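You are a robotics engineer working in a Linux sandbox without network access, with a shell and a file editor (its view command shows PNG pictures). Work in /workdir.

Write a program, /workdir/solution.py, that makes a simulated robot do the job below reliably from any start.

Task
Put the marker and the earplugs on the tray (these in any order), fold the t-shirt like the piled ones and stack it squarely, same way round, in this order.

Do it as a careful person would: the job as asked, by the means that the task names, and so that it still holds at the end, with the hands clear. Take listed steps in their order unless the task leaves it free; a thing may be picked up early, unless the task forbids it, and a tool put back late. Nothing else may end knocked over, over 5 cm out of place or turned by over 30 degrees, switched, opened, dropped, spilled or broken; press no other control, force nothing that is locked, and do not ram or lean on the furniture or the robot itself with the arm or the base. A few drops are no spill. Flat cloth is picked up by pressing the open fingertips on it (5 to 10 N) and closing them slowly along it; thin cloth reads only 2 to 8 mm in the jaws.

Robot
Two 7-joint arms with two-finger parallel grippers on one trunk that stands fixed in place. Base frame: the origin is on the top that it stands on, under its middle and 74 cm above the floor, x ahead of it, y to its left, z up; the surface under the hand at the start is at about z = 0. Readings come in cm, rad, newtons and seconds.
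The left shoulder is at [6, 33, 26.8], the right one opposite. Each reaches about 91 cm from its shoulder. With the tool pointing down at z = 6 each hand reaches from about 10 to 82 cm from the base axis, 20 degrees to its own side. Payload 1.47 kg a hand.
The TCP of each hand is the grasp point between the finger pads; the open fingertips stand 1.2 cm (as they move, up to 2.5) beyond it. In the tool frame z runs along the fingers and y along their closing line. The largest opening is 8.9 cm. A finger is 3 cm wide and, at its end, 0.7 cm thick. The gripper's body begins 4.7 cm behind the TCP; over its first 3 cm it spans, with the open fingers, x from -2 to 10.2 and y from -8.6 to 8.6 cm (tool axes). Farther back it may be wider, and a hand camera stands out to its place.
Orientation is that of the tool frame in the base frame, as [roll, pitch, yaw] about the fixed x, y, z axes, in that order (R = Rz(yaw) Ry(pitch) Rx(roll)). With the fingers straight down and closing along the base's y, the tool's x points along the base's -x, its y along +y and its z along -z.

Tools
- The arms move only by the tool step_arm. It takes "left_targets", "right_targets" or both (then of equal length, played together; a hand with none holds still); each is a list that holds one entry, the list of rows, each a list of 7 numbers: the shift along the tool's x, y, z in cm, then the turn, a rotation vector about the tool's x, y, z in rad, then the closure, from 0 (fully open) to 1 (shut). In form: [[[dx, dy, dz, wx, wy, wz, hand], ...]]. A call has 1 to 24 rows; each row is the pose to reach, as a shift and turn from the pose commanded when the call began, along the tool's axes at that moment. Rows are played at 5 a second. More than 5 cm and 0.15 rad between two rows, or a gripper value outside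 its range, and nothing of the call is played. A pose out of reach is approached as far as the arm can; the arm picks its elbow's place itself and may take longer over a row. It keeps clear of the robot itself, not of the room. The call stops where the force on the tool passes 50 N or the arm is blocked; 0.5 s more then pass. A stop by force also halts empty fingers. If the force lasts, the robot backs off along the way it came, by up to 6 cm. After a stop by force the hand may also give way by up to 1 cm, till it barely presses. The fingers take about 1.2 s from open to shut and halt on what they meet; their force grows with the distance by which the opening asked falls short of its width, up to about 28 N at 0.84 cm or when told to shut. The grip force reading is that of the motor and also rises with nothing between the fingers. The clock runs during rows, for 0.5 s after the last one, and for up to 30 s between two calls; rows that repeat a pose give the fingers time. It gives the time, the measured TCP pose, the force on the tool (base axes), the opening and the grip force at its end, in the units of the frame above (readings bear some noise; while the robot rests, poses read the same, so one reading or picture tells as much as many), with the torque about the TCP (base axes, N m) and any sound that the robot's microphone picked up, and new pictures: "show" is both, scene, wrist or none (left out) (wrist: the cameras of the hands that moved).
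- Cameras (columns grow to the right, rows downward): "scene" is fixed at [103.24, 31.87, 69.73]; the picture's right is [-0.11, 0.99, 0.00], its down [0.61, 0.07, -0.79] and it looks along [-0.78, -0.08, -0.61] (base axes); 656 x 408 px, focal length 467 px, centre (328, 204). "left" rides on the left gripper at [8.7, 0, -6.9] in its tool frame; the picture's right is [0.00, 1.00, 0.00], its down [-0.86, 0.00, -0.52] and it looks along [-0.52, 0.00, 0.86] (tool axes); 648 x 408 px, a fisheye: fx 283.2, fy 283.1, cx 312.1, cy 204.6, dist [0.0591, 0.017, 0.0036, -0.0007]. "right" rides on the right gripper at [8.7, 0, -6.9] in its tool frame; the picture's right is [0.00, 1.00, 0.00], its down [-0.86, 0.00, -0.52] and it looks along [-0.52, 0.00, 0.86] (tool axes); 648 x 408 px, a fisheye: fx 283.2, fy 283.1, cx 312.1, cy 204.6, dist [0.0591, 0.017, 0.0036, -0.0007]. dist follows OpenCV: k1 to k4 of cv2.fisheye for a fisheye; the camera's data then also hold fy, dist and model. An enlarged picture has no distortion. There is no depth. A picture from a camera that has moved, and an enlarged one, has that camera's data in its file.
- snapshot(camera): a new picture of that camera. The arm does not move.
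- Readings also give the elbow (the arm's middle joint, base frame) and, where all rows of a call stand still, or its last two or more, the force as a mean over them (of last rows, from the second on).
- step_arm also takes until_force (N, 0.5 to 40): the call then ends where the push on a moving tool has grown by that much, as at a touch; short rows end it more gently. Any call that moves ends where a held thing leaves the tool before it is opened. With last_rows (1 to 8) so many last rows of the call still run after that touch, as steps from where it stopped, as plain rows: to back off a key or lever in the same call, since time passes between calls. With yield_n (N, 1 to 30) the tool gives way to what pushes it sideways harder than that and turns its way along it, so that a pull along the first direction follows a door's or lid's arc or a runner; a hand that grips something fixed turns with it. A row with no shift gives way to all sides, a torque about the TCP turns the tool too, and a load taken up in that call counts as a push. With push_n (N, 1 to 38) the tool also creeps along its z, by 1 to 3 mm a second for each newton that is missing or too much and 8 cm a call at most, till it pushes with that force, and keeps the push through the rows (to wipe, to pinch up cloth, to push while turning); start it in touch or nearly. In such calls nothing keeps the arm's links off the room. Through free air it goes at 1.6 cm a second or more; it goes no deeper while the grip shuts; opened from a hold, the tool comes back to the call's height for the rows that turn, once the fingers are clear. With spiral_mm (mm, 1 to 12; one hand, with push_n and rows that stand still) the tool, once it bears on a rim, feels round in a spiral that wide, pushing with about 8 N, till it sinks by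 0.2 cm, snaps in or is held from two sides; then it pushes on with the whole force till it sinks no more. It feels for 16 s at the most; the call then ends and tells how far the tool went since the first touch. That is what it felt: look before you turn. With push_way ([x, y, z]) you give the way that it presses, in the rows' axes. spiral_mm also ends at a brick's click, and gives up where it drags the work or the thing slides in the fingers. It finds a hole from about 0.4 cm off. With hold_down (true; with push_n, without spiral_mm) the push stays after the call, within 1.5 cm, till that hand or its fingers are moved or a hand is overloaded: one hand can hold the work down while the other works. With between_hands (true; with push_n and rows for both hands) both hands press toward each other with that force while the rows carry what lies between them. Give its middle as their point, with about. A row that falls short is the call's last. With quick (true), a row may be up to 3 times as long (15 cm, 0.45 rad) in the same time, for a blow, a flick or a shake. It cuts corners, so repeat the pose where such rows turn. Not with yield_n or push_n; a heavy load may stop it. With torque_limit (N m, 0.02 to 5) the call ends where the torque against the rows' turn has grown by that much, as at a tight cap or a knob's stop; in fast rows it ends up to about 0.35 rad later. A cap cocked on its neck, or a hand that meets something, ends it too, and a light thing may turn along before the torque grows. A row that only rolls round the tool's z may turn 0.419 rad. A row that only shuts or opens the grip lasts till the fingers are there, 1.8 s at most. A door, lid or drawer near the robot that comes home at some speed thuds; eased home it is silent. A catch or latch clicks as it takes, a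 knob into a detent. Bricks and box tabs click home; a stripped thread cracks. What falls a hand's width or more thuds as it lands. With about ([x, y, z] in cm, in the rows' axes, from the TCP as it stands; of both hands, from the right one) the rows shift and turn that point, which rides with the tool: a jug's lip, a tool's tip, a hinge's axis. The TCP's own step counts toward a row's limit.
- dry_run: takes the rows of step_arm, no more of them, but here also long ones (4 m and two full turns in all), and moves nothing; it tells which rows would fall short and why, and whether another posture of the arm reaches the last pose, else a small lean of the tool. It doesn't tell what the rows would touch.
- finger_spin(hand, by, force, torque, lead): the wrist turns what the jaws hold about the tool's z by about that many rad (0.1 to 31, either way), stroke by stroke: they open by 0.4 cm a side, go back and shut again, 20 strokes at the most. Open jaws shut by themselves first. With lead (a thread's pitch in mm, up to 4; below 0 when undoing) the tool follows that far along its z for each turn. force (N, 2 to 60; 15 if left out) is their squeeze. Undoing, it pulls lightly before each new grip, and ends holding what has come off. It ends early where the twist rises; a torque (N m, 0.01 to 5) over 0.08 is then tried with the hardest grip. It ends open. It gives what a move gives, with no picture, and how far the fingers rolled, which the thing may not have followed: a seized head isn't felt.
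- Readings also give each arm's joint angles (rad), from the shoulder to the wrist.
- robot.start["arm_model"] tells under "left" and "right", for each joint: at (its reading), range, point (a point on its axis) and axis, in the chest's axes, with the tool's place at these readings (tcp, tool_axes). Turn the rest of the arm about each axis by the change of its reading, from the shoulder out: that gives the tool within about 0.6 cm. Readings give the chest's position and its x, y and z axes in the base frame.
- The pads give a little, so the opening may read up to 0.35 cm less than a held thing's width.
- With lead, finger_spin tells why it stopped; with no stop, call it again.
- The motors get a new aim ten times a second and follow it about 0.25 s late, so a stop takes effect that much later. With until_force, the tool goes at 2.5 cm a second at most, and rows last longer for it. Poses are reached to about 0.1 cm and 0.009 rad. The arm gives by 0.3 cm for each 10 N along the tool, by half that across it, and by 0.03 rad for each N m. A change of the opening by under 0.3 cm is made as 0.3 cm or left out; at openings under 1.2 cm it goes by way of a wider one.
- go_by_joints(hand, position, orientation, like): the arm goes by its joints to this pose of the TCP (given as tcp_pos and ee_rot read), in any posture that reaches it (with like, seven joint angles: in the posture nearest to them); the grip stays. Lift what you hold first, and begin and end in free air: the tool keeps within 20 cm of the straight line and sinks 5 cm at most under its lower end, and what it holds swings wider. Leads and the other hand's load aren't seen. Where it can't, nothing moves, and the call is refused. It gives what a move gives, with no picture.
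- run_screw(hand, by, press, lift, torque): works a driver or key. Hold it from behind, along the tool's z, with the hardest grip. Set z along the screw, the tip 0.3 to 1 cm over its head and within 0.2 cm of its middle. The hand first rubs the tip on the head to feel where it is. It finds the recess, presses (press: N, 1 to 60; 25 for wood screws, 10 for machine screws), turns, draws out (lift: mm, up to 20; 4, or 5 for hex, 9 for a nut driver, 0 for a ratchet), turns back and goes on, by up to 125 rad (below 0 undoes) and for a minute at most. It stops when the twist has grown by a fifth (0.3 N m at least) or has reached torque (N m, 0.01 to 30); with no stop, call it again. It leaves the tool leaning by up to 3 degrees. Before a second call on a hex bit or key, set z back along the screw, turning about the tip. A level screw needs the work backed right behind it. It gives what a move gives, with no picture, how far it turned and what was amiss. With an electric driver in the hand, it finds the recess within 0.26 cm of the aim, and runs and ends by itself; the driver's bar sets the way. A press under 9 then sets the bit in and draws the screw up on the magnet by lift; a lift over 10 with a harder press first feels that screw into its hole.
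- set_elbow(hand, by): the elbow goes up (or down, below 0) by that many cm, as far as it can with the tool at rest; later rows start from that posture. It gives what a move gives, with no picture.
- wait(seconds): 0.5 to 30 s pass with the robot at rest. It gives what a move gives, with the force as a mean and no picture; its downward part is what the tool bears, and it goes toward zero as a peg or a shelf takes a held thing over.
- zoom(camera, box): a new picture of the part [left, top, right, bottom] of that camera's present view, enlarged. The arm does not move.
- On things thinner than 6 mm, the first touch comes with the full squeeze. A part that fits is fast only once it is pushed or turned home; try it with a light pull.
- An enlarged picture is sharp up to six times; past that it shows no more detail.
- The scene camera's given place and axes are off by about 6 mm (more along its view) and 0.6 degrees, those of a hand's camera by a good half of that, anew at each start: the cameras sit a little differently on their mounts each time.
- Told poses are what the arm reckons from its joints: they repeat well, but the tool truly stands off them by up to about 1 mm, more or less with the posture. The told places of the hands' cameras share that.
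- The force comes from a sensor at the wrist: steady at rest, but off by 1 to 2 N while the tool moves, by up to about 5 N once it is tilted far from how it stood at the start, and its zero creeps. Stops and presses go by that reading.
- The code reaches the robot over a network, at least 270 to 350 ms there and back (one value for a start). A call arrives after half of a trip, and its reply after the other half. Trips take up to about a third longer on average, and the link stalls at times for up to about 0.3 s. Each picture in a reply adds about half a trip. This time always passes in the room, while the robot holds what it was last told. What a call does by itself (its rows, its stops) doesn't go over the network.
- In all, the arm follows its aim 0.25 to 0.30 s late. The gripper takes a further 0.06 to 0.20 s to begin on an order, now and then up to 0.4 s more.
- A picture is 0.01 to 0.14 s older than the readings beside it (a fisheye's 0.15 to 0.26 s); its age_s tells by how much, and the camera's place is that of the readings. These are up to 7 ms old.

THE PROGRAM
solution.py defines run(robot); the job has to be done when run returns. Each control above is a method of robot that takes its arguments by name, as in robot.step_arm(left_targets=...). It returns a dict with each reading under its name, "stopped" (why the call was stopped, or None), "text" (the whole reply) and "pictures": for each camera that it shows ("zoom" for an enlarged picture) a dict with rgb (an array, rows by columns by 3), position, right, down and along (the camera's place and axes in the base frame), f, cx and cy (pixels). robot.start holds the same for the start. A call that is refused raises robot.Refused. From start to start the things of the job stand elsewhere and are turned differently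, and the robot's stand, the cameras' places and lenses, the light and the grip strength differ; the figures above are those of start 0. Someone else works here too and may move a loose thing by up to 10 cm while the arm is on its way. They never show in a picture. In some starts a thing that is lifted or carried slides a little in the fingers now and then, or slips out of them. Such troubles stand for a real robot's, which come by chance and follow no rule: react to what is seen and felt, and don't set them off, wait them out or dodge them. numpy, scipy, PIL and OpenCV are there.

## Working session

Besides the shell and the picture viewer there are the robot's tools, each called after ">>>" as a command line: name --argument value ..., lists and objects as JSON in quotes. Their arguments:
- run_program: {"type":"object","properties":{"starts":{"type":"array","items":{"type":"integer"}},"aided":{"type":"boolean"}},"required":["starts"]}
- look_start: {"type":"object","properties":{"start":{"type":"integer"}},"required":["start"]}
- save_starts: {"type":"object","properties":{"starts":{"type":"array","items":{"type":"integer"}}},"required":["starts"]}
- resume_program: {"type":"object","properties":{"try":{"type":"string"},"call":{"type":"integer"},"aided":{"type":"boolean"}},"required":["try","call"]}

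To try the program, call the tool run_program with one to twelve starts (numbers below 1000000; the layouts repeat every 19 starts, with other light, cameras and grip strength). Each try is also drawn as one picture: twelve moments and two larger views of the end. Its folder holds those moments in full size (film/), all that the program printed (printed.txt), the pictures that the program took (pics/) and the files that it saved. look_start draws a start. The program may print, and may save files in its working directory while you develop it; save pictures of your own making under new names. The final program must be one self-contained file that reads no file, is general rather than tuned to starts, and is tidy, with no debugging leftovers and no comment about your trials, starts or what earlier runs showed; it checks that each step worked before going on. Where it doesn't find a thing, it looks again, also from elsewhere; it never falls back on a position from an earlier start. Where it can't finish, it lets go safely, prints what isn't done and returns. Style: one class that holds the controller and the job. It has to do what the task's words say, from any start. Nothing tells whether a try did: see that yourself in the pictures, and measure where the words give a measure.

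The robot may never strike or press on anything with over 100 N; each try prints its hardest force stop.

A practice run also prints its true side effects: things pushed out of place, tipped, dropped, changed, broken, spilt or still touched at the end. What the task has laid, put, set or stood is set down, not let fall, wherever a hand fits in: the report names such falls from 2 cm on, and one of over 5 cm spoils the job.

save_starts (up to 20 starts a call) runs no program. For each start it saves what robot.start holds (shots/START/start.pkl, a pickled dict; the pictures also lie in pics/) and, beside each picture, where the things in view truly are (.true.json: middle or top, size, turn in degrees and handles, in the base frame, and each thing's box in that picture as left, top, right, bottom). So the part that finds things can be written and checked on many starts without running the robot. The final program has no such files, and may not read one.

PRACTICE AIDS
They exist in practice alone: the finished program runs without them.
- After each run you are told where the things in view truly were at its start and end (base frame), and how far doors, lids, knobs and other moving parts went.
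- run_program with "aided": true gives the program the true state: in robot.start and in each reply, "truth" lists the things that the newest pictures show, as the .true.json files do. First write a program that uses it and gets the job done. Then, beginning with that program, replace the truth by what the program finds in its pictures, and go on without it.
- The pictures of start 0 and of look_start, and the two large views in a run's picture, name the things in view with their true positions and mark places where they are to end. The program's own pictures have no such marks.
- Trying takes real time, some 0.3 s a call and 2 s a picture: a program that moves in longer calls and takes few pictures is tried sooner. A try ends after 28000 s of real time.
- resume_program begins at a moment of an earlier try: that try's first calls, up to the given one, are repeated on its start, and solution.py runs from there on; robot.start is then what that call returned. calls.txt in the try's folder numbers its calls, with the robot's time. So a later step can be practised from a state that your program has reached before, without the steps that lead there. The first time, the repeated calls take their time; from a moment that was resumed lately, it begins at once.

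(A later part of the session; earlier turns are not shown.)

```bash
cd /workdir && cat src/core.py
```

```text
"""Put the marker and the earplugs on the tray, then fold the t-shirt onto the pile.

The shirt is taken by both sleeve tips, laid out face up, folded in half, and then laid
on the pile in a to-and-fro sweep that turns both of its sides under.
Lengths are in cm and angles in degrees, in the base frame.
"""
import cv2
import numpy as np
from scipy import ndimage
from scipy.spatial.transform import Rotation

HANDS = ('left', 'right')
SIDE = {'left': 1, 'right': -1}
SHOULDER = {'left': np.array([6.0, 33.0]), 'right': np.array([6.0, -33.0])}
OPENING = 8.9
ROUNDS = 2
TOUCH = 2.4                       # height of the TCP when the fingertips meet the table

# Longest shift (cm) and turn (rad) of one row.
FAST, BRISK, SLOW, CREEP = (11, 0.4), (7, 0.3), (4.5, 0.14), (1, 0.14)

# The table as a map: one cell per CELL cm, rows along x and columns along y.
CELL = 0.2
MAP = np.stack(np.meshgrid(np.arange(10, 72, CELL), np.arange(-62, 82, CELL), indexing='ij'), -1)

# Size of the things, and how far across the tray each is put.
THINGS = {'earplugs': {'length': 4.5, 'width': 3.2, 'across': 1.9},
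          'marker': {'length': 12.4, 'width': 1.7, 'across': 2.3}}
LOOKOUTS = [(41, 30), (46, 48), (46, 10), (38, 62), (36, -4)]

# The shirt: its outline from a sleeve's cuff over the shoulder to the neck, and where it folds.
SLEEVE_OUTLINE = np.array([(0, 12), (0, 0), (19, -1), (34, -1.5), (37, 3), (41, 6)], float)
BODY_WIDTH = 49.0
HEM_TO_FOLD = 33.3
SIDE_FOLD = 12.0                  # from the shirt's middle line to where its side is taken
PILE_TOP = 4.0
PILE_SIZE = (37.0, 28.5)

# The sweep over the pile: each hand's distance from the line where it ends, its height and its lean.
SWEEP = {'left': [(2, 57, 65), (7, 52, 65), (19.5, 40, 70), (31, 28, 72), (17, 16.5, 50), (3, 5.5, 33), (0.3, 3.8, 30)],
         'right': [(2, 57, 42), (13, 46, 22), (24, 38, 12), (36, 27, 10), (19.5, 16.5, 0), (3, 5.5, 0), (0.3, 3.8, 0)]}
PARKED = (48, -30, 32)            # the right hand, while the left works alone


def unit(azimuth):
    return np.array([np.cos(np.radians(azimuth)), np.sin(np.radians(azimuth))])


def azimuth(vector):
    return float(np.degrees(np.arctan2(vector[1], vector[0])))


def wrap(angle, period=360):
    return (angle + period / 2) % period - period / 2


def axes(angle):
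    """Rows: the direction of that azimuth and the one to its left."""
    return np.array([unit(angle), unit(angle + 90)])


def radial(hand, point):
    return azimuth(np.asarray(point[:2]) - SHOULDER[hand])


def reach(hand, point):
    return float(np.linalg.norm(np.asarray(point[:2]) - SHOULDER[hand]))


def spin_along(hand, point, angle):
    """The handier of the two spins in which the jaws close across that direction."""
    return radial(hand, point) + wrap(angle - radial(hand, point), 180)


def pose(point, spin=0.0, lean=0.0, toward=None, width=0.0):
    """A hand's pose: x, y, z, lean of the fingers (2), azimuth of the camera side, opening."""
    return np.array([*point, *(lean * unit(spin if toward is None else toward)), spin, width], float)


def changed(old, point=None, by=(0, 0, 0), z=None, width=None):
    new = old.copy()
    new[:3] = (old[:3] if point is None else point) + np.asarray(by)
    new[2] = new[2] if z is None else z
    new[6] = old[6] if width is None else width
    return new


def rotation(hand_pose):
    lean = Rotation.from_rotvec([hand_pose[4], -hand_pose[3], 0], degrees=True)
    return lean * Rotation.from_euler('xz', [180, hand_pose[5]], degrees=True)


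def easy_pose(hand, point, spin, width=0.0):
    """The pose at that point with the least lean that keeps the arm well within its range."""
    leans = np.arange(-50, 116.0)
    sin, cos = np.sin(np.radians(leans)), np.cos(np.radians(leans))
    out = reach(hand, point) - 24.7 * sin - 7.6 * cos
    up = point[2] - 26.8 + 24.7 * cos - 7.6 * sin
    span = np.hypot(out, up)
    bend = np.arccos(np.clip((29.8 ** 2 + span ** 2 - 35.1 ** 2) / (2 * 29.8 * span), -1, 1))
    elbow_back = np.degrees(np.arctan2(up, out) + bend) - 90
    cost = (0.5 * (leans / 30) ** 2 + np.maximum(span - 56, 0) ** 2 / 3
            + np.maximum(20 - span, 0) ** 2 / 3 + np.maximum(elbow_back - 18, 0) ** 2 / 15)
    return pose(point, spin, leans[cost.argmin()], radial(hand, point), width)


def finger_length(width):
    """How far the fingertips stand beyond the TCP at that opening."""
    return np.sqrt(5.5 ** 2 - (width / 2 - 0.9) ** 2) - 3.0


def project(picture, points):
    """Columns and rows of base-frame points in a hand camera's fisheye picture."""
    offset = points - picture['position']
    x, y, z = (offset @ picture[axis] for axis in ('right', 'down', 'along'))
    off_axis = np.hypot(x, y) + 1e-9
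    theta = np.arctan2(off_axis, z)
    scale = theta * np.polyval([*picture['dist'][::-1], 1], theta ** 2) / off_axis
    columns = np.where(theta < 1.08, picture['cx'] + picture['f'] * scale * x, -10)
    return columns.astype(np.float32), (picture['cy'] + picture['fy'] * scale * y).astype(np.float32)


def level(height):
    """The map's cells as points at that height."""
    return np.dstack([MAP, np.full(MAP.shape[:2], height)])


def tints(picture):
    """Per pixel: log of blue over red, of green over red, and of green."""
    red, green, blue = cv2.split(np.log(cv2.GaussianBlur(picture['rgb'].astype(np.float32), (0, 0), 0.7) + 2))
    return np.dstack([blue - red, green - red, green])


def blobs(mask, least_area, join=0.0):
    """The connected parts of a map mask, largest first; parts within `join` cm count as one."""
    grown = ndimage.binary_dilation(mask, iterations=round(join / 2 / CELL)) if join else mask
    labels, _ = ndimage.label(grown)
    areas = np.bincount(labels[mask], minlength=1) * CELL ** 2
    return [mask & (labels == k) for k in np.argsort(-areas) if areas[k] >= least_area]


def rectangle(points):
    """Centre, azimuth of the long side, length and width of the least rectangle round the points."""
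    centre, (a, b), angle = cv2.minAreaRect(points.astype(np.float32))
    return np.array(centre), wrap(angle if a >= b else angle + 90, 180), max(a, b), min(a, b)


def within(points, centre, angle, size):
    return (np.abs((points - centre) @ axes(angle).T) <= np.asarray(size) / 2).all(-1)


def middle(points, angle):
    """The middle of the points' extent, along and across that direction."""
    return np.percentile(points @ axes(angle).T, [2, 98], axis=0).mean(0) @ axes(angle)


def corner(points, direction):
    """The cloth's outermost tip in that direction, and the direction from there into the cloth."""
    depth = points @ direction
    tip = points[depth.argmax()]
    tip = points[(depth > depth.max() - 0.3) & (np.linalg.norm(points - tip, axis=1) < 1.5)].mean(0)
    inward = points[np.linalg.norm(points - tip, axis=1) < 5].mean(0) - tip
    return tip, inward / np.linalg.norm(inward)


def fit_line(along, across):
    """Slope and offset of the straight line through most of the points."""
    keep = np.abs(across - np.median(across)) < 6
    for _ in range(3):
        line = np.polyfit(along[keep], across[keep], 1)
        error = np.abs(across - np.polyval(line, along))
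        keep = error <= max(0.6, np.percentile(error, 70))
    return line


def match_sleeve(cloth, allowed):
    """Best fit of SLEEVE_OUTLINE to the cloth's edge: misfit, the sleeve's tip, the way into it, handedness."""
    depth = (ndimage.distance_transform_edt(cloth) - ndimage.distance_transform_edt(~cloth)) * CELL
    marks, wanted = [], []
    for start, end in zip(SLEEVE_OUTLINE, SLEEVE_OUTLINE[1:]):
        length = np.linalg.norm(end - start)
        inward = unit(azimuth(end - start) + 90)
        for share in np.arange(1.5, length - 1, 3) / length:
            marks += [start + share * (end - start) + side * inward for side in (1, -1)]
            wanted += [1, -1]
    rim = MAP[(depth > 0) & (depth < 1.2 * CELL) & allowed][::3]
    if not len(rim):
        raise RuntimeError('no edge of the shirt is within reach')
    best = (np.inf, None, None, 0)
    for handedness in (1, -1):
        for angle in range(0, 360, 3):
            cells = np.rint((rim[:, None] + (np.array(marks) * [1, handedness]) @ axes(angle) - MAP[0, 0]) / CELL)
            rows, columns = np.clip(cells, 0, np.array(cloth.shape) - 1).astype(int).T
            misfit = np.sqrt(np.mean(np.minimum((depth[rows, columns].T - wanted) ** 2, 16), axis=1))
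            if misfit.min() < best[0]:
                best = (misfit.min(), rim[misfit.argmin()], unit(angle + 45 * handedness), handedness)
    misfit, tip, inward, handedness = best
    points = MAP[cloth]
    return (misfit, *corner(points[np.linalg.norm(points - tip, axis=1) < 9], -inward), handedness)


class Job:
    def __init__(self, robot):
        self.robot = robot
        self.state = robot.start
        self.pictures = {}
        self.table_tint = {}
        self.poses = {}
        for hand in HANDS:
            self.poses[hand] = self.measured_pose(hand, self.jaws(hand))
        self.tray = None
        self.pile = None
        self.lane = None
        self.left_to_do = ['put the earplugs on the tray', 'put the marker on the tray', 'fold and stack the t-shirt']

    # ------------------------------------------------------------------ motion

    def jaws(self, hand):
        return self.state[hand + '_gripper_width']

    def measured_pose(self, hand, width):
        point = self.state[hand + '_tcp_pos']
        turn = Rotation.from_euler('xyz', self.state[hand + '_ee_rot'])
        fingers = turn.apply([0, 0, 1])
        lean = np.degrees(np.arccos(np.clip(-fingers[2], -1, 1))) * unit(azimuth(fingers))
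        upright = Rotation.from_rotvec([lean[1], -lean[0], 0], degrees=True).inv() * turn
        near = self.poses[hand][5] if hand in self.poses else radial(hand, point)
        return np.array([*point, *lean, near + wrap(azimuth(upright.apply([1, 0, 0])) - near), width])

    def play(self, paths, show=None, **options):
        """Play one pose per row; tells whether the hands got to the end."""
        count = len(next(iter(paths.values())))
        chunks = np.array_split(np.arange(count), -(-count // 24))
        for chunk in chunks:
            for hand, path in paths.items():
                origin, back = self.poses[hand][:3], rotation(self.poses[hand]).inv()
                options[hand + '_targets'] = [[
                    [*back.apply(path[i][:3] - origin).tolist(), *(back * rotation(path[i])).as_rotvec().tolist(),
                     float(np.clip(1 - path[i][6] / OPENING, 0, 1))] for i in chunk]]
            if show and chunk is chunks[-1]:
                options['show'] = show
            self.state = self.robot.step_arm(**options)
            self.pictures.update(self.state.get('pictures') or {})
            arrived = not self.state['stopped']
            for hand, path in paths.items():
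                goal = path[chunk[-1]]
                real = self.measured_pose(hand, goal[6])
                near = (np.linalg.norm(real[:3] - goal[:3]) < 1.5
                        and (rotation(real).inv() * rotation(goal)).magnitude() < 0.1)
                self.poses[hand] = goal.copy() if near and not self.state['stopped'] else real
                arrived = arrived and near
            if not arrived:
                return False
        return True

    def move(self, goals, pace=FAST, rest=0, **options):
        """Move the hands in step through their poses (one, or a list), then rest for some rows."""
        ways = {hand: [self.poses[hand], *np.reshape(way, (-1, 7))] for hand, way in goals.items()}
        legs = max(len(way) for way in ways.values())
        ways = {hand: way + way[-1:] * (legs - len(way)) for hand, way in ways.items()}
        paths = {hand: [] for hand in ways}
        for leg in range(1, legs):
            rows = 1
            for way in ways.values():
                turns = [rotation(between) for between in np.linspace(way[leg - 1], way[leg], 9)]
                turn = 8 * max((a.inv() * b).magnitude() for a, b in zip(turns, turns[1:]))
                shift = np.linalg.norm(way[leg][:3] - way[leg - 1][:3])
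                rows = max(rows, int(np.ceil(shift / pace[0])), int(np.ceil(turn / pace[1])))
            for hand, way in ways.items():
                paths[hand] += list(np.linspace(way[leg - 1], way[leg], rows + 1)[1:])
        if pace[0] > 5:
            options['quick'] = True
        return self.play({hand: path + path[-1:] * rest for hand, path in paths.items()}, **options)

    def glide(self, hand, points, spin=None):
        """Easy poses along straight lines through the points, turning evenly to the spin."""
        start = self.poses[hand]
        corners = np.array([start[:3], *points], float)
        stops = [p for a, b in zip(corners, corners[1:]) for p in ((a + b) / 2, b)]
        spins = np.linspace(start[5], start[5] if spin is None else spin, len(stops) + 1)[1:]
        return [easy_pose(hand, point, turn, start[6]) for point, turn in zip(stops, spins)]

    def carry(self, goals, pace=BRISK, **options):
        """Move with cloth in the jaws."""
        self.move(goals, pace, **options)
        if self.state['stopped'] or not all(self.holds(hand) for hand in goals if self.poses[hand][6] == 0):
            raise RuntimeError('the shirt was lost or held back on the way')

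    def holds(self, hand):
        return self.poses[hand][6] == 0 and self.jaws(hand) > 0.06

    def straighten(self, hands, limit=0.55):
        """Bring an arm whose elbow has swung aside back to its upright posture."""
        for hand in hands:
            joints, now = self.state[hand + '_joint angles'], self.poses[hand]
            if max(abs(joints[2]), abs(joints[4])) < limit:
                continue
            out = radial(hand, now)
            like = [-SIDE[hand] * np.radians(out), -0.3, 0, 1.8, 0, 1.4, SIDE[hand] * np.radians(now[5] - out)]
            try:
                self.state = self.robot.go_by_joints(
                    hand=hand, position=now[:3].tolist(), orientation=rotation(now).as_euler('xyz').tolist(),
                    like=[float(angle) for angle in like])
            except self.robot.Refused:
                continue

    def pinch(self, spots, width=4.0, rows=4, clear=15):
        """Press each hand's open fingertips on the cloth at its (point, spin) and close them along it."""
        above = {hand: pose([*point, clear], spin, width=width) for hand, (point, spin) in spots.items()}
        on_pile = {hand: within(point, *self.pile, np.add(PILE_SIZE, 3)) for hand, (point, _) in spots.items()}
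        self.move(above)
        self.straighten(spots, 0.35)
        self.move({hand: changed(start, z=TOUCH + 1.4 + PILE_TOP * on_pile[hand]) for hand, start in above.items()})
        widths = [width] * 7 + list(np.linspace(width, 0, rows + 1)[1:])
        self.play({hand: [changed(self.poses[hand], by=(0, 0, finger_length(w) - finger_length(width)), width=w)
< truncated lines 317-484 >
...eft'], z=18)}, BRISK)

    def set_on_tray(self, name, side):
        """Carry the held thing low to the tray, and lower it until it bears."""
        for _ in range(3):
            now = self.poses['left']
            spot = self.tray[0] + side * THINGS[name]['across'] * self.across_tray()
            above = pose([*spot, 7.3], spin_along('left', spot, self.tray[1]))
            halfway = (changed(now, z=7.3) + above) / 2
            halfway[0] = max(halfway[0], 52) if abs(now[1] - above[1]) > 20 else halfway[0]
            self.move({'left': [changed(now, z=max(now[2], 7.3)), halfway, above]}, SLOW, rest=2, show='wrist')
            if not self.holds('left'):
                self.open_and_rise(4.0)
                return
            masks = self.see('left', level(2.8))
            expected = within(MAP, *self.tray, (17, 11)) & masks['seen']
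            if (masks['tray'] & ~expected).sum() < 0.08 * expected.sum() and masks['tray'][expected].mean() > 0.5:
                break
            self.tray = self.search('left', self.find_tray, LOOKOUTS, 'tray')
        self.move({'left': changed(above, z=5)}, SLOW)
        self.move({'left': changed(above, z=TOUCH + 0.4)}, CREEP, until_force=3)
        self.open_and_rise(max(self.jaws('left'), THINGS[name]['width']) + 1.2)

    # ------------------------------------------------------------------ getting hold of both sleeves

    def free_to_pinch(self, hand, points):
        """Which points the hand can press on, well clear of the tray, the pile and the table's edge."""
        distance = np.linalg.norm(points - SHOULDER[hand], axis=-1)
        return ((distance > 21) & (distance < 72) & (points[..., 0] > 15) & (points[..., 0] < 62)
                & (points[..., 1] < self.lane + 28) & ~within(points, *self.tray, (25, 19))
                & ~within(points, *self.pile, np.add(PILE_SIZE, 6)))

    def take_any_tip(self):
        """The left hand takes the part of the lying shirt that sticks out farthest."""
        for _ in range(4):
            self.look(left=(41, self.lane + 16), right=(38, self.lane - 16))
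            x, y = MAP[self.find_shirt(HANDS)[0]].mean(0)
            self.look(left=(x + 8, y + 14), right=(x - 6, y - 13))
            points = MAP[self.find_shirt(HANDS)[0]]
            offsets = points - points.mean(0)
            farthest = offsets[(np.linalg.norm(offsets, axis=1) * self.free_to_pinch('left', points)).argmax()]
            near = np.linalg.norm(offsets - farthest, axis=1) < 6
            self.move({'right': pose(PARKED, 0, 10, width=4.0)})
            if self.pinch_tip('left', *corner(points[near], unit(azimuth(farthest))), clear=19):
                return
        raise RuntimeError('the t-shirt could not be picked up')

    def take_lowest_tip(self):
        """Hang the shirt from the left hand, trail its end over the table, and take that with the right."""
        top = np.array([44.0, self.lane - 14, 88])
        end = np.array([35.0, self.lane + 32])
        for height in (62, 49, 36):
            now = self.poses['left'][:3]
            rise = [*(0.4 * now[:2] + 0.6 * top[:2]), max(now[2], 35)]
            self.carry({'left': self.glide('left', [rise, top], radial('left', top)),
                        'right': pose(PARKED, 0, 10, width=4.0)}, rest=3)
            self.carry({'left': self.glide('left', [[*end, height]], 0)}, SLOW)
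            self.look(36, right=(40, self.lane - 4))
            tip, inward = corner(MAP[self.find_shirt(['right'])[0]], unit(azimuth(top[:2] - end)))
            if end[1] - tip[1] > 18 and self.free_to_pinch('right', tip):
                if self.pinch_tip('right', tip, inward):
                    return
                break
        raise RuntimeError('the hanging end of the t-shirt could not be taken')

    def spread(self, centre, height, span):
        """Lift the cloth between both hands clear of the table and draw it taut; gives its span."""
        ways = {}
        for hand in HANDS:
            now = self.poses[hand]
            ways[hand] = self.glide(hand, [[*now[:2], max(now[2], 25)], [52, centre + SIDE[hand] * span / 2, height]], 0)
        self.carry(ways)
        return self.stretch(2, (82 - span) / 2)

    def lay_slantwise(self):
        """Lay what hangs between a sleeve and the far hem corner on the table; the right hand lets go."""
        left = self.lane + 29
        span = min(np.linalg.norm(self.poses['left'][:3] - self.poses['right'][:3]) - 3, 64)
        span = self.spread(left - 35, 60, span)
        self.carry_both((left, left - span + 3), [(55, 50), (34, 28)])
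        self.carry({'right': self.glide('right', [[28, left - span + 13, 16]])})
        self.move({'right': changed(self.poses['right'], by=(0, 0, 0.1), width=4.0)}, SLOW, rest=3)
        self.look(right=(41, left - 38))

    def take_sleeves(self):
        """One round toward holding the shirt by both sleeve tips; tells whether that was reached."""
        if not self.holds('left'):
            self.take_any_tip()
        self.take_lowest_tip()
        self.lay_slantwise()
        shirt, letters = self.find_shirt(['right'])
        misfit, tip, inward, handedness = match_sleeve(shirt, self.free_to_pinch('left', MAP) | self.free_to_pinch('right', MAP))
        if misfit > 1.0:
            raise RuntimeError('no sleeve lies open')
        if handedness == 1 and letters.sum() * CELL ** 2 < 2:
            return self.pinch_tip('right', tip, inward)
        self.carry({'left': self.glide('left', [[30, self.lane + 18, 12]]), 'right': pose(PARKED, 0, 10, width=4.0)})
        self.let_go(['left'])
        self.pinch_tip('left', tip, inward)
        return False

    # ------------------------------------------------------------------ folding

    def lay_open(self):
        """Draw the shirt by its sleeves over the table's edge, so that it lies flat with the hem hanging."""
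        span = self.spread(self.lane, 66, 62)
        if not 63 < span < 78:
            raise RuntimeError('the hands do not hold the sleeve tips')
        left, right = self.lane + span / 2 - 0.7, self.lane - span / 2 + 0.7
        self.carry_both((left, right), [(70, 56), (66, 30), (30, 14)])
        self.carry({'left': pose([27, left - 6, 12], 0, 25, 180), 'right': pose([27, right + 5, 9], 0, 20, 200)}, SLOW)
        self.let_go(HANDS)

    def find_fold_line(self):
        """Where the line that halves the open shirt meets its side edges, and the shirt's direction."""
        self.look(left=(43, self.lane + 15), right=(43, self.lane - 15))
        xs, ys = MAP[:, 0, 0], MAP[0, :, 1]
        shirts = {hand: self.find_shirt([hand])[0] for hand in HANDS}
        edges = {}
        for hand, shirt in shirts.items():
            rows = np.flatnonzero((xs > 40) & (xs < 59) & shirt.any(1))
            if len(rows) < 60:
                raise RuntimeError('the shirt does not lie open')
            outermost = np.array([SIDE[hand] * (SIDE[hand] * ys[shirt[row]]).max() for row in rows])
            edges[hand] = fit_line(xs[rows], outermost)
        slope = edges['left'][0]
        width = np.polyval(edges['left'] - edges['right'], 50)
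        if abs(slope) > 0.25 or not BODY_WIDTH - 6 < width < BODY_WIDTH + 4:
            raise RuntimeError('the shirt does not lie straight')
        centre = np.polyval(edges['left'], 62) - BODY_WIDTH / 2
        brink = MAP[shirts['left'] & (np.abs(MAP[..., 1] - centre - 12) < 8)][:, 0].max()
        hem = self.find_hem(brink, centre)
        spots = {}
        for hand in HANDS:
            x = brink + np.polyval(hem, centre + SIDE[hand] * 22) - 1.8 - HEM_TO_FOLD
            inside = 2.2 if hand == 'left' else min(width, BODY_WIDTH) - 2.2
            spots[hand] = np.array([x, np.polyval(edges['left'], x) - inside])
        if not all(34 < spot[0] < 50 for spot in spots.values()):
            raise RuntimeError('the hem is not where it should be')
        return spots

    def find_hem(self, brink, centre):
        """How deep the hem hangs below the table's edge, as a line over y, seen from beyond the edge."""
        view = pose([brink + 6.5, centre + 8, 4], width=4.0)
        self.move({'left': [changed(view, z=20), view]}, rest=2, show='wrist')
        ys, depths = np.arange(centre - 19, centre + 21, CELL), np.arange(0, 28, CELL)
        masks = self.see('left', np.stack(np.broadcast_arrays(brink, ys, -depths[:, None]), -1))
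        self.move({'left': changed(view, z=20)})
        first_bare = (~masks['cloth']).argmax(0)
        clear = masks['seen'][first_bare, np.arange(len(ys))]
        if clear.sum() < 40:
            raise RuntimeError('the hem was not found')
        return fit_line(ys[clear], depths[first_bare][clear])

    def fold_in_half(self):
        """Lift the shirt by its middle line and lay it down double, collar on top and toward the robot."""
        spots = self.find_fold_line()
        if not self.pinch({hand: (spot, -90 * SIDE[hand]) for hand, spot in spots.items()}, width=5.0):
            raise RuntimeError('the sides of the shirt could not be taken')
        centre = float(np.clip(self.lane - 12.5, 2, 7))
        self.carry({hand: self.glide(hand, [[42, self.lane + SIDE[hand] * 21, 24], [40, centre + SIDE[hand] * 21, 52]])
                    for hand in HANDS})
        half = self.stretch(1.5, 5) / 2 - 0.4
        sides = centre + half, centre - half
        self.carry_both(sides, [(24, 46), (24, 40)], rest=2)
        self.carry_both(sides, [(53, 10)], pace=SLOW)
        self.carry({'left': pose([58, sides[0], 3.8], -90, 25, 180), 'right': pose([58, sides[1], 7], 90, 25, 180)}, SLOW)
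        self.let_go(HANDS)
        return centre

    def find_half_fold(self, centre):
        """The middle of the doubled shirt, the azimuth from its collar to its fold, and its length."""
        self.look(43, left=(41, centre + 38), right=(35, centre + 4))
        shirt, letters = self.find_shirt(['right'])
        words = blobs(letters, 25, join=2)
        if not words:
            raise RuntimeError('the print does not show on the doubled shirt')
        xs, ys = MAP[:, 0, 0], MAP[0, :, 1]
        columns = np.flatnonzero((np.abs(ys - MAP[words[0]][:, 1].mean() - 6) < 14) & shirt.any(0))
        fold = fit_line(ys[columns], np.array([xs[shirt[:, column]].max() for column in columns]))
        angle = -np.degrees(np.arctan(fold[0]))
        origin = middle(MAP[words[0]], angle)
        along, across = ((MAP[shirt] - origin) @ axes(angle).T).T
        collar = along[np.abs(across) < 10].min()
        end = (np.polyval(fold, origin[1]) - origin[0]) * unit(angle)[0]
        if abs(angle) > 15 or not 32.5 < end - collar < 39:
            raise RuntimeError('the shirt is not folded in half')
        return origin + (collar + end) / 2 * unit(angle), angle, end - collar

    def take_side(self, centre, angle, length):
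        """Pinch all four layers at both ends of the line where the left side is to turn under."""
        stations = {'left': 7.5 - length / 2, 'right': length / 2 - 2.5}
        spots = {hand: (centre + np.array([station, SIDE_FOLD]) @ axes(angle), angle) for hand, station in stations.items()}
        for width in (5.5, 6.5, 5.0):
            self.pinch(spots, width, rows=8, clear=10)
            spots = {hand: spot for hand, spot in spots.items() if self.jaws(hand) < 0.5}
            if not spots:
                return stations
            self.let_go(list(spots))
        raise RuntimeError('the layers of the shirt could not be taken together')

    def sweep_pose(self, hand, station, offset, height, lean):
        centre, angle = self.pile
        point = [*(centre + np.array([station, SIDE_FOLD - offset]) @ axes(angle)), height + PILE_TOP]
        goal = pose(point, angle, lean, radial(hand, point))
        return changed(goal, by=[0, 0, -2] - 2 * rotation(goal).apply([0, 0, 1]))

    def lay_on_pile(self, stations):
        """Hang the shirt by its side line and sweep it over the pile and back, so both sides go under."""
        lift = {}
        for hand, leans in (('left', (20, 60)), ('right', (15, 50))):
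            points = self.poses[hand][:3] + [[1, -4, 20], [2, -14, 56]]
            lift[hand] = [pose(point, self.poses[hand][5], lean, radial(hand, point)) for point, lean in zip(points, leans)]
        self.carry(lift)
        sweep = {hand: [self.sweep_pose(hand, stations[hand], *stop) for stop in SWEEP[hand]] for hand in HANDS}
        self.carry({hand: way[0] for hand, way in sweep.items()}, SLOW, rest=4)
        self.carry({hand: way[1:4] for hand, way in sweep.items()}, SLOW)
        self.carry({hand: way[4:] for hand, way in sweep.items()}, SLOW)
        self.let_go(HANDS)

    def put_down(self):
        """Lay whatever the hands still hold on the free middle of the table, and open them."""
        holding = [hand for hand in HANDS if self.holds(hand)]
        empty = [hand for hand in HANDS if hand not in holding and self.poses[hand][6] == 0]
        if empty:
            self.let_go(empty)
        if holding == ['left']:
            return
        if holding:
            self.move({hand: self.glide(hand, [[46, self.lane + SIDE[hand] * 16, 55], [32, self.lane + SIDE[hand] * 16, 10]], 0)
                       for hand in holding}, BRISK)
            self.let_go(holding)

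    def fold_and_stack(self):
        for _ in range(ROUNDS):
            try:
                if self.take_sleeves():
                    self.lay_open()
                    self.lay_on_pile(self.take_side(*self.find_half_fold(self.fold_in_half())))
                    self.look(43, left=(41, 20), right=self.pile[0] - [3, 0])
                    return
            except RuntimeError as trouble:
                print('Starting the shirt over:', trouble)
                self.put_down()
        raise RuntimeError('no attempt at the t-shirt worked')

    def survey(self):
        self.look(left=LOOKOUTS[0], right=(35, -28))
        self.pile = self.find_pile('right') or self.search('right', self.find_pile, [(36, -18), (36, -38), (42, -28)], 'pile')
        self.tray = self.find_tray('left') or self.search('left', self.find_tray, LOOKOUTS[1:], 'tray')

    def choose_lane(self):
        """The y of the strip between pile and tray on which the shirt is spread."""
        beside = within(MAP, *self.pile, PILE_SIZE) & (np.abs(MAP[..., 0] - 41) < 4)
        tray = within(MAP, *self.tray, (17, 11))
        self.lane = min(MAP[beside][:, 1].max() + BODY_WIDTH / 2 + 4, MAP[tray][:, 1].min() - BODY_WIDTH / 2 - 2.5)

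    def run(self):
        try:
            self.survey()
            side = self.put_on_tray('earplugs', self.find_earplugs)
            self.left_to_do.pop(0)
            self.put_on_tray('marker', self.find_marker, side)
            self.left_to_do.pop(0)
            self.choose_lane()
            self.fold_and_stack()
            self.left_to_do.pop(0)
        except RuntimeError as trouble:
            print(f'Stopped, as {trouble}. Not done: {", ".join(self.left_to_do)}.')


def run(robot):
    Job(robot).run()
```

```bash
cd /workdir && cat src/dev.py && ls tools runs && cat tools/fake.py tools/check.py src/kin_test.py
```

```text
# ===================== development only =====================
import sys, time, pickle, functools
LOG = open('log.txt', 'w'); T0 = time.time(); STACK = []
def note(*a): print('   ', *a, file=LOG, flush=True)
def brief(v):
    if isinstance(v, np.ndarray): return f'<{int(v.sum())}>' if v.size > 30 else str(np.round(v, 2).tolist())
    if isinstance(v, (float, np.floating)): return f'{v:.2f}'
    if isinstance(v, (tuple, list)): return '(' + ', '.join(map(brief, v)) + ')'
    if isinstance(v, dict): return '{' + ', '.join(f'{k}:{brief(x)}' for k, x in v.items()) + '}'
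    return getattr(v, '__name__', str(v))
class Spy:
    SCENES = True
    def __init__(s, robot): s.r = robot; s.start = robot.start; s.Refused = robot.Refused; s.n = 0; s.job = None
    def __getattr__(s, name):
        def call(**kw):
            if name == 'step_arm' and s.SCENES and 'show' not in kw and STACK[-1:] == ['carry']: kw['show'] = 'scene'
            L = getattr(s.r, name)(**kw); s.n += 1
            f = lambda v: ' '.join(f'{x:.1f}' for x in v)
            tag = '.'.join(STACK[-2:])
            if 'left_tcp_pos' in L:
                print(f"#{s.n} t={L['t']:.1f}/{time.time()-T0:.0f} {tag}", '' if name == 'step_arm' else name,
                      *[f"|{h[0].upper()} {f(L[h+'_tcp_pos'])} w{L[h+'_gripper_width']} F {f(L[h+'_ft_force'])}" for h in HANDS],
                      (L['stopped'] or '')[:80], file=LOG, flush=True)
                for line in L['text'].split('\n'):
                    if 'short' in line or 'thud' in line: note('TEXT', line[:200])
                for h in HANDS:
                    e = L[h + '_elbow']
                    if e[0] < -11 or (h == 'right' and e[0] < 0 and e[1] < -44): note('ELBOW', h, e)
            if L.get('pictures'):
                j = s.job
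                pickle.dump({'pictures': L['pictures'], 'truth': L.get('truth'), 'state': {k: v for k, v in L.items() if k not in ('pictures', 'truth')},
                             'tint': dict(j.table_tint), 'pile': j.pile, 'tray': j.tray, 'lane': j.lane}, open(f'{s.n:03d}_{tag}.pkl', 'wb'))
                for t in L.get('truth') or []:
                    if 'own_corners' in t and 'folded' not in t['name']: note('      HS', t['own_corners'], 'N', t['neck'])
            return L
        return call
def traced(name, fn, quiet=False):
    @functools.wraps(fn)
    def inner(*a, **k):
        STACK.append(name)
        try: out = fn(*a, **k)
        except RuntimeError as e:
            note('!!', name, e); raise
        finally: STACK.pop()
        if out is not None and not quiet: note('=', name, brief(out))
        return out
    return inner
for _n, _f in list(vars(Job).items()):
    if callable(_f) and _n not in ('__init__', 'jaws', 'measured_pose', 'play', 'move', 'glide', 'holds', 'see', 'across_tray', 'free_to_pinch', 'sweep_pose', 'carry_both', 'run', 'search'):
        setattr(Job, _n, traced(_n, _f))
match_sleeve = traced('match_sleeve', match_sleeve); fit_line = traced('fit_line', fit_line); corner = traced('corner', corner)
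STARTS = [40.65,35.52,34.59,39.58,35.18,38.71,18.65,35.79,32.64,37.16,40.82,34.05,36.38,36.84,35.49,43.43,41.07,36.89,43.66]
def which(robot): return int(np.argmin(np.abs(np.array(STARTS) - robot.start['left_tcp_pos'][0])))
def make(robot, cls=None):
    spy = Spy(robot); spy.job = (cls or Job)(spy); return spy.job
def run(robot):
    make(robot).run()
runs:
002_start0
003_start0
003_start1
003_start2
003_start3
004_start0
004_start1
004_start2
004_start3
004_start4
004_start5
004_start7
004_start8
005_start0
005_start1
005_start3
005_start4
005_start5
005_start7
005_start8
005_start9
006_start0
007_start0
007_start1
007_start10
007_start11
007_start2
007_start3
007_start4
007_start5
007_start6
007_start7
007_start8
007_start9
008_start3
009_start3
010_start3
011_start0
011_start1
011_start12
011_start15
011_start17
011_start18
011_start2
011_start3
011_start4
011_start6
011_start7
011_start9

tools:
base.py
check.py
exp007.py
fake.py
final.py
geo.py
head.py
kin.py
mont.py
show.py
stack.py
"""kinematic stand-in for the robot, to check motions offline"""
import numpy as np, pickle, sys
sys.path.insert(0,'/workdir/tools')
from kin import *
def segd(a,b,c,d):
    t=np.linspace(0,1,8)[:,None]; A=a+(b-a)*t; B=c+(d-c)*t
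    return np.linalg.norm(A[:,None]-B[None],axis=2).min()
class Fake:
    class Refused(Exception): pass
    def __init__(s,k=0,verbose=True):
        s.start=pickle.load(open(f'/workdir/shots/{k}/start.pkl','rb')); s.v=verbose
        s.arm={h:Arm(s.start['arm_model'][h]) for h in ('left','right')}
        s.j={h:s.arm[h].at.copy() for h in s.arm}; s.g={h:0 for h in s.arm}; s.t=0; s.n=0; s.truth=[]
        s.cmd={h:s.arm[h].fk(s.j[h])[:2] for h in s.arm}
    def links(s,h):
        c,C,P,A=s.arm[h].fk(s.j[h]); z=C[:,2]; x=C[:,0]
        return [(P[1],P[3],6.5),(P[3],P[5],5.5),(P[5],c-z*26,5),(c-z*26,c-z*9,4.8),(c-z*8+x*8,c-z*8+x*8,2.5),(c-z*6,c+z*1.5,1.8),(P[1]-[0,0,26],P[1],6)]
    def reply(s):
        r={'t':s.t,'stopped':None,'text':'','pictures':s.start['pictures'],'truth':s.truth}
        for h in s.arm:
            c,C,P,A=s.arm[h].fk(s.j[h])
            r.update({h+'_tcp_pos':c.round(2).tolist(),h+'_ee_rot':Rot.from_matrix(C).as_euler('xyz').tolist(),h+'_ft_force':[0,0,0],h+'_gripper_width':round(max(0.4,8.9*(1-s.g[h])),2),h+'_joint angles':s.j[h].tolist(),h+'_elbow':P[3].tolist(),h+'_grasp_force':0})
        return r
    def step_arm(s,left_targets=None,right_targets=None,quick=False,**kw):
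        T={h:np.array(t[0]) for h,t in (('left',left_targets),('right',right_targets)) if t is not None}
        n=len(next(iter(T.values()))); assert n<=24; s.n+=1; W={}
        def warn(k,v,i): 
            if k not in W or v<W[k][0]: W[k]=(round(float(v),2),i+1)
        base=dict(s.cmd)
        for i in range(n):
            for h,t in T.items():
                p=base[h][0]+base[h][1]@t[i,:3]; R=base[h][1]@Rot.from_rotvec(t[i,3:6]).as_matrix()
                d=np.linalg.norm(p-s.cmd[h][0]); rv=Rot.from_matrix(s.cmd[h][1].T@R).as_rotvec(); f=3 if quick else 1
                assert d<=5*f and np.linalg.norm(rv)<=0.15*f,(d,rv)
                for u in (0.5,1):
                    s.j[h],e=s.arm[h].ik(s.j[h],s.cmd[h][0]+(p-s.cmd[h][0])*u,s.cmd[h][1]@Rot.from_rotvec(rv*u).as_matrix())
                s.cmd[h]=(p,R); s.g[h]=t[i,6]
                if e>0.3: warn(h+' short',-e,i)
                m=np.minimum(s.j[h]-s.arm[h].rng[:,0],s.arm[h].rng[:,1]-s.j[h])
                if m.min()<0.15: warn(f'{h} lim{m.argmin()+1}',m.min(),i)
                L=s.links(h); el=L[1][0]
                if el[0]<-9: warn(h+' wall',el[0],i)
                if h=='right' and el[0]<0 and el[1]<-44: warn('shelf',el[1],i)
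                lo=min(min(a[2],b[2])-r for a,b,r in L[1:5] if min(a[0],b[0])<70) if any(min(a[0],b[0])<70 for a,b,r in L[1:5]) else 9
                if lo<1: warn(h+' table',lo,i)
                pole=min(segd(a,b,np.array([0,0,0.]),np.array([0,0,90.]))-r-3 for a,b,r in L[:6])
                if pole<2: warn(h+' pole',pole,i)
                own=min(segd(a,b,*L[6][:2])-r-6 for a,b,r in L[2:6])
                if own<2: warn(h+' own',own,i)
            gap=min(segd(a,b,c,d)-r-q for a,b,r in s.links('left') for c,d,q in s.links('right'))
            if gap<3: warn('arms',gap,i)
        s.t+=n*0.2+0.85
        if W and s.v: print('  !! call',s.n,W)
        return s.reply()
    def set_elbow(s,hand,by):
        a=s.arm[hand]; q=s.j[hand]; z0=a.fk(q)[2][3][2]; s.n+=1
        for _ in range(120):
            c,C,P,A=a.fk(q); J=np.vstack([np.cross(A,c-P).T/100,A.T*0.3]); n=np.linalg.svd(J)[2][-1]*0.03
            if a.fk(q+n)[2][3][2]<a.fk(q-n)[2][3][2]: n=-n
            q2,e=a.ik(q+n,*s.cmd[hand])
            if e>0.1 or a.fk(q2)[2][3][2]<=P[3][2] or P[3][2]-z0>by: break
            q=q2
        s.j[hand]=q; s.t+=2
        return s.reply()
    def go_by_joints(s,hand,position,orientation,like):
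        R=Rot.from_euler('xyz',orientation).as_matrix(); s.cmd[hand]=(np.array(position),R); s.n+=1
        s.j[hand],e=s.arm[hand].ik(np.array(like),*s.cmd[hand],it=100); s.t+=3; assert e<0.3
        return s.reply()
    def snapshot(s,camera): s.t+=0.5; return s.reply()
    def zoom(s,**k): return s.reply()
import sys,os,json; sys.path.insert(0,'/workdir/tools')
from fake import *
os.makedirs('/tmp/w',exist_ok=True)
src=open('/workdir/solution.py').read()
for k in map(int,sys.argv[1:]):
    r=Fake(k); r.start['truth']=sum([json.load(open(f'/workdir/shots/{k}/pics/000_{c}.true.json'))['things'] for c in ('scene','left','right')],[])
    r.truth=[{'name':'blue t-shirt','own_corners':[[40,8,5],[45,12,35],[45,8,90],[48,8,22]],'neck':[45,8,50],'lies_open':0,'centre':[40,10,3]}]
    os.chdir('/tmp/w'); g={}; exec(src,g); print('start',k); g['run'](r); print('  time',round(r.t,1),'calls',r.n)
    os.system(f'cp log.txt log{k}.txt')

class Dry(Job):
    """all motions without cloth"""
    def holds(s, hand): return s.poses[hand][6] == 0
    def stretch(s, force, most):
        a = unit(azimuth(s.poses['left'][:2] - s.poses['right'][:2]))
        s.move({h: changed(s.poses[h], by=(*(SIDE[h] * 3 * a), 0)) for h in HANDS}, SLOW)
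        return float(np.linalg.norm(s.poses['left'][:3] - s.poses['right'][:3]))
    def find_shirt(s, hands):
        m = np.linalg.norm(MAP - s.blob[0], axis=-1) < s.blob[1]
        return m | (np.linalg.norm(MAP - s.blob[2], axis=-1) < 3), m & False
def run(robot):
    k = which(robot); j = make(robot, Dry)
    piles = [(40,-27,97),(36,-28,85),(39,-32,81),(36,-34,76),(38,-33,84),(40,-28,99),(37,-24,106),(42,-28,92),(37,-30,99),(40,-32,92),(42,-29,90),(37,-27,98)]
    trays = [(48,56),(43,60),(48,56),(51,50),(49,47),(46,65),(47,66),(51,63),(43,56),(45,62),(48,51),(43,55)]
    j.pile = (np.array(piles[k][:2], float) + [0.7, 0], piles[k][2] - 90.); j.tray = (np.array(trays[k], float), 30.)
    j.look(left=LOOKOUTS[0], right=(35, -28)); j.choose_lane(); print('lane', j.lane)
    def say(n): print(' --', n, j.robot.n)
    j.blob = ((30, 18), 10, (22, 10) if k % 2 else (37, 27)); say('any'); j.take_any_tip()
    j.blob = ((41, j.lane + 12), 10, (42, j.lane + 1)); say('low'); j.take_lowest_tip(); say('slant'); j.lay_slantwise()
    j.pinch_tip('right', np.array([54, j.lane - 21]), unit(135)); say('open'); j.lay_open()
    def fl():
        j.look(left=(43, j.lane + 15), right=(43, j.lane - 15))
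        view = pose([65 + 6.5, j.lane + 8, 4], width=4.0); j.move({'left': [changed(view, z=20), view]}); j.move({'left': changed(view, z=20)})
        return {h: np.array([41, j.lane + SIDE[h] * 22.3]) for h in HANDS}
    j.find_fold_line = fl; say('half'); c = j.fold_in_half(); j.look(43, left=(41, c + 38), right=(35, c + 4))
    j.jaws = lambda h: 0.7
    say('side'); st = j.take_side(np.array([38.5, c]), 0., 35.6); say('pile'); j.lay_on_pile(st); j.look(43, left=(41, 20), right=j.pile[0] - [3, 0])
```

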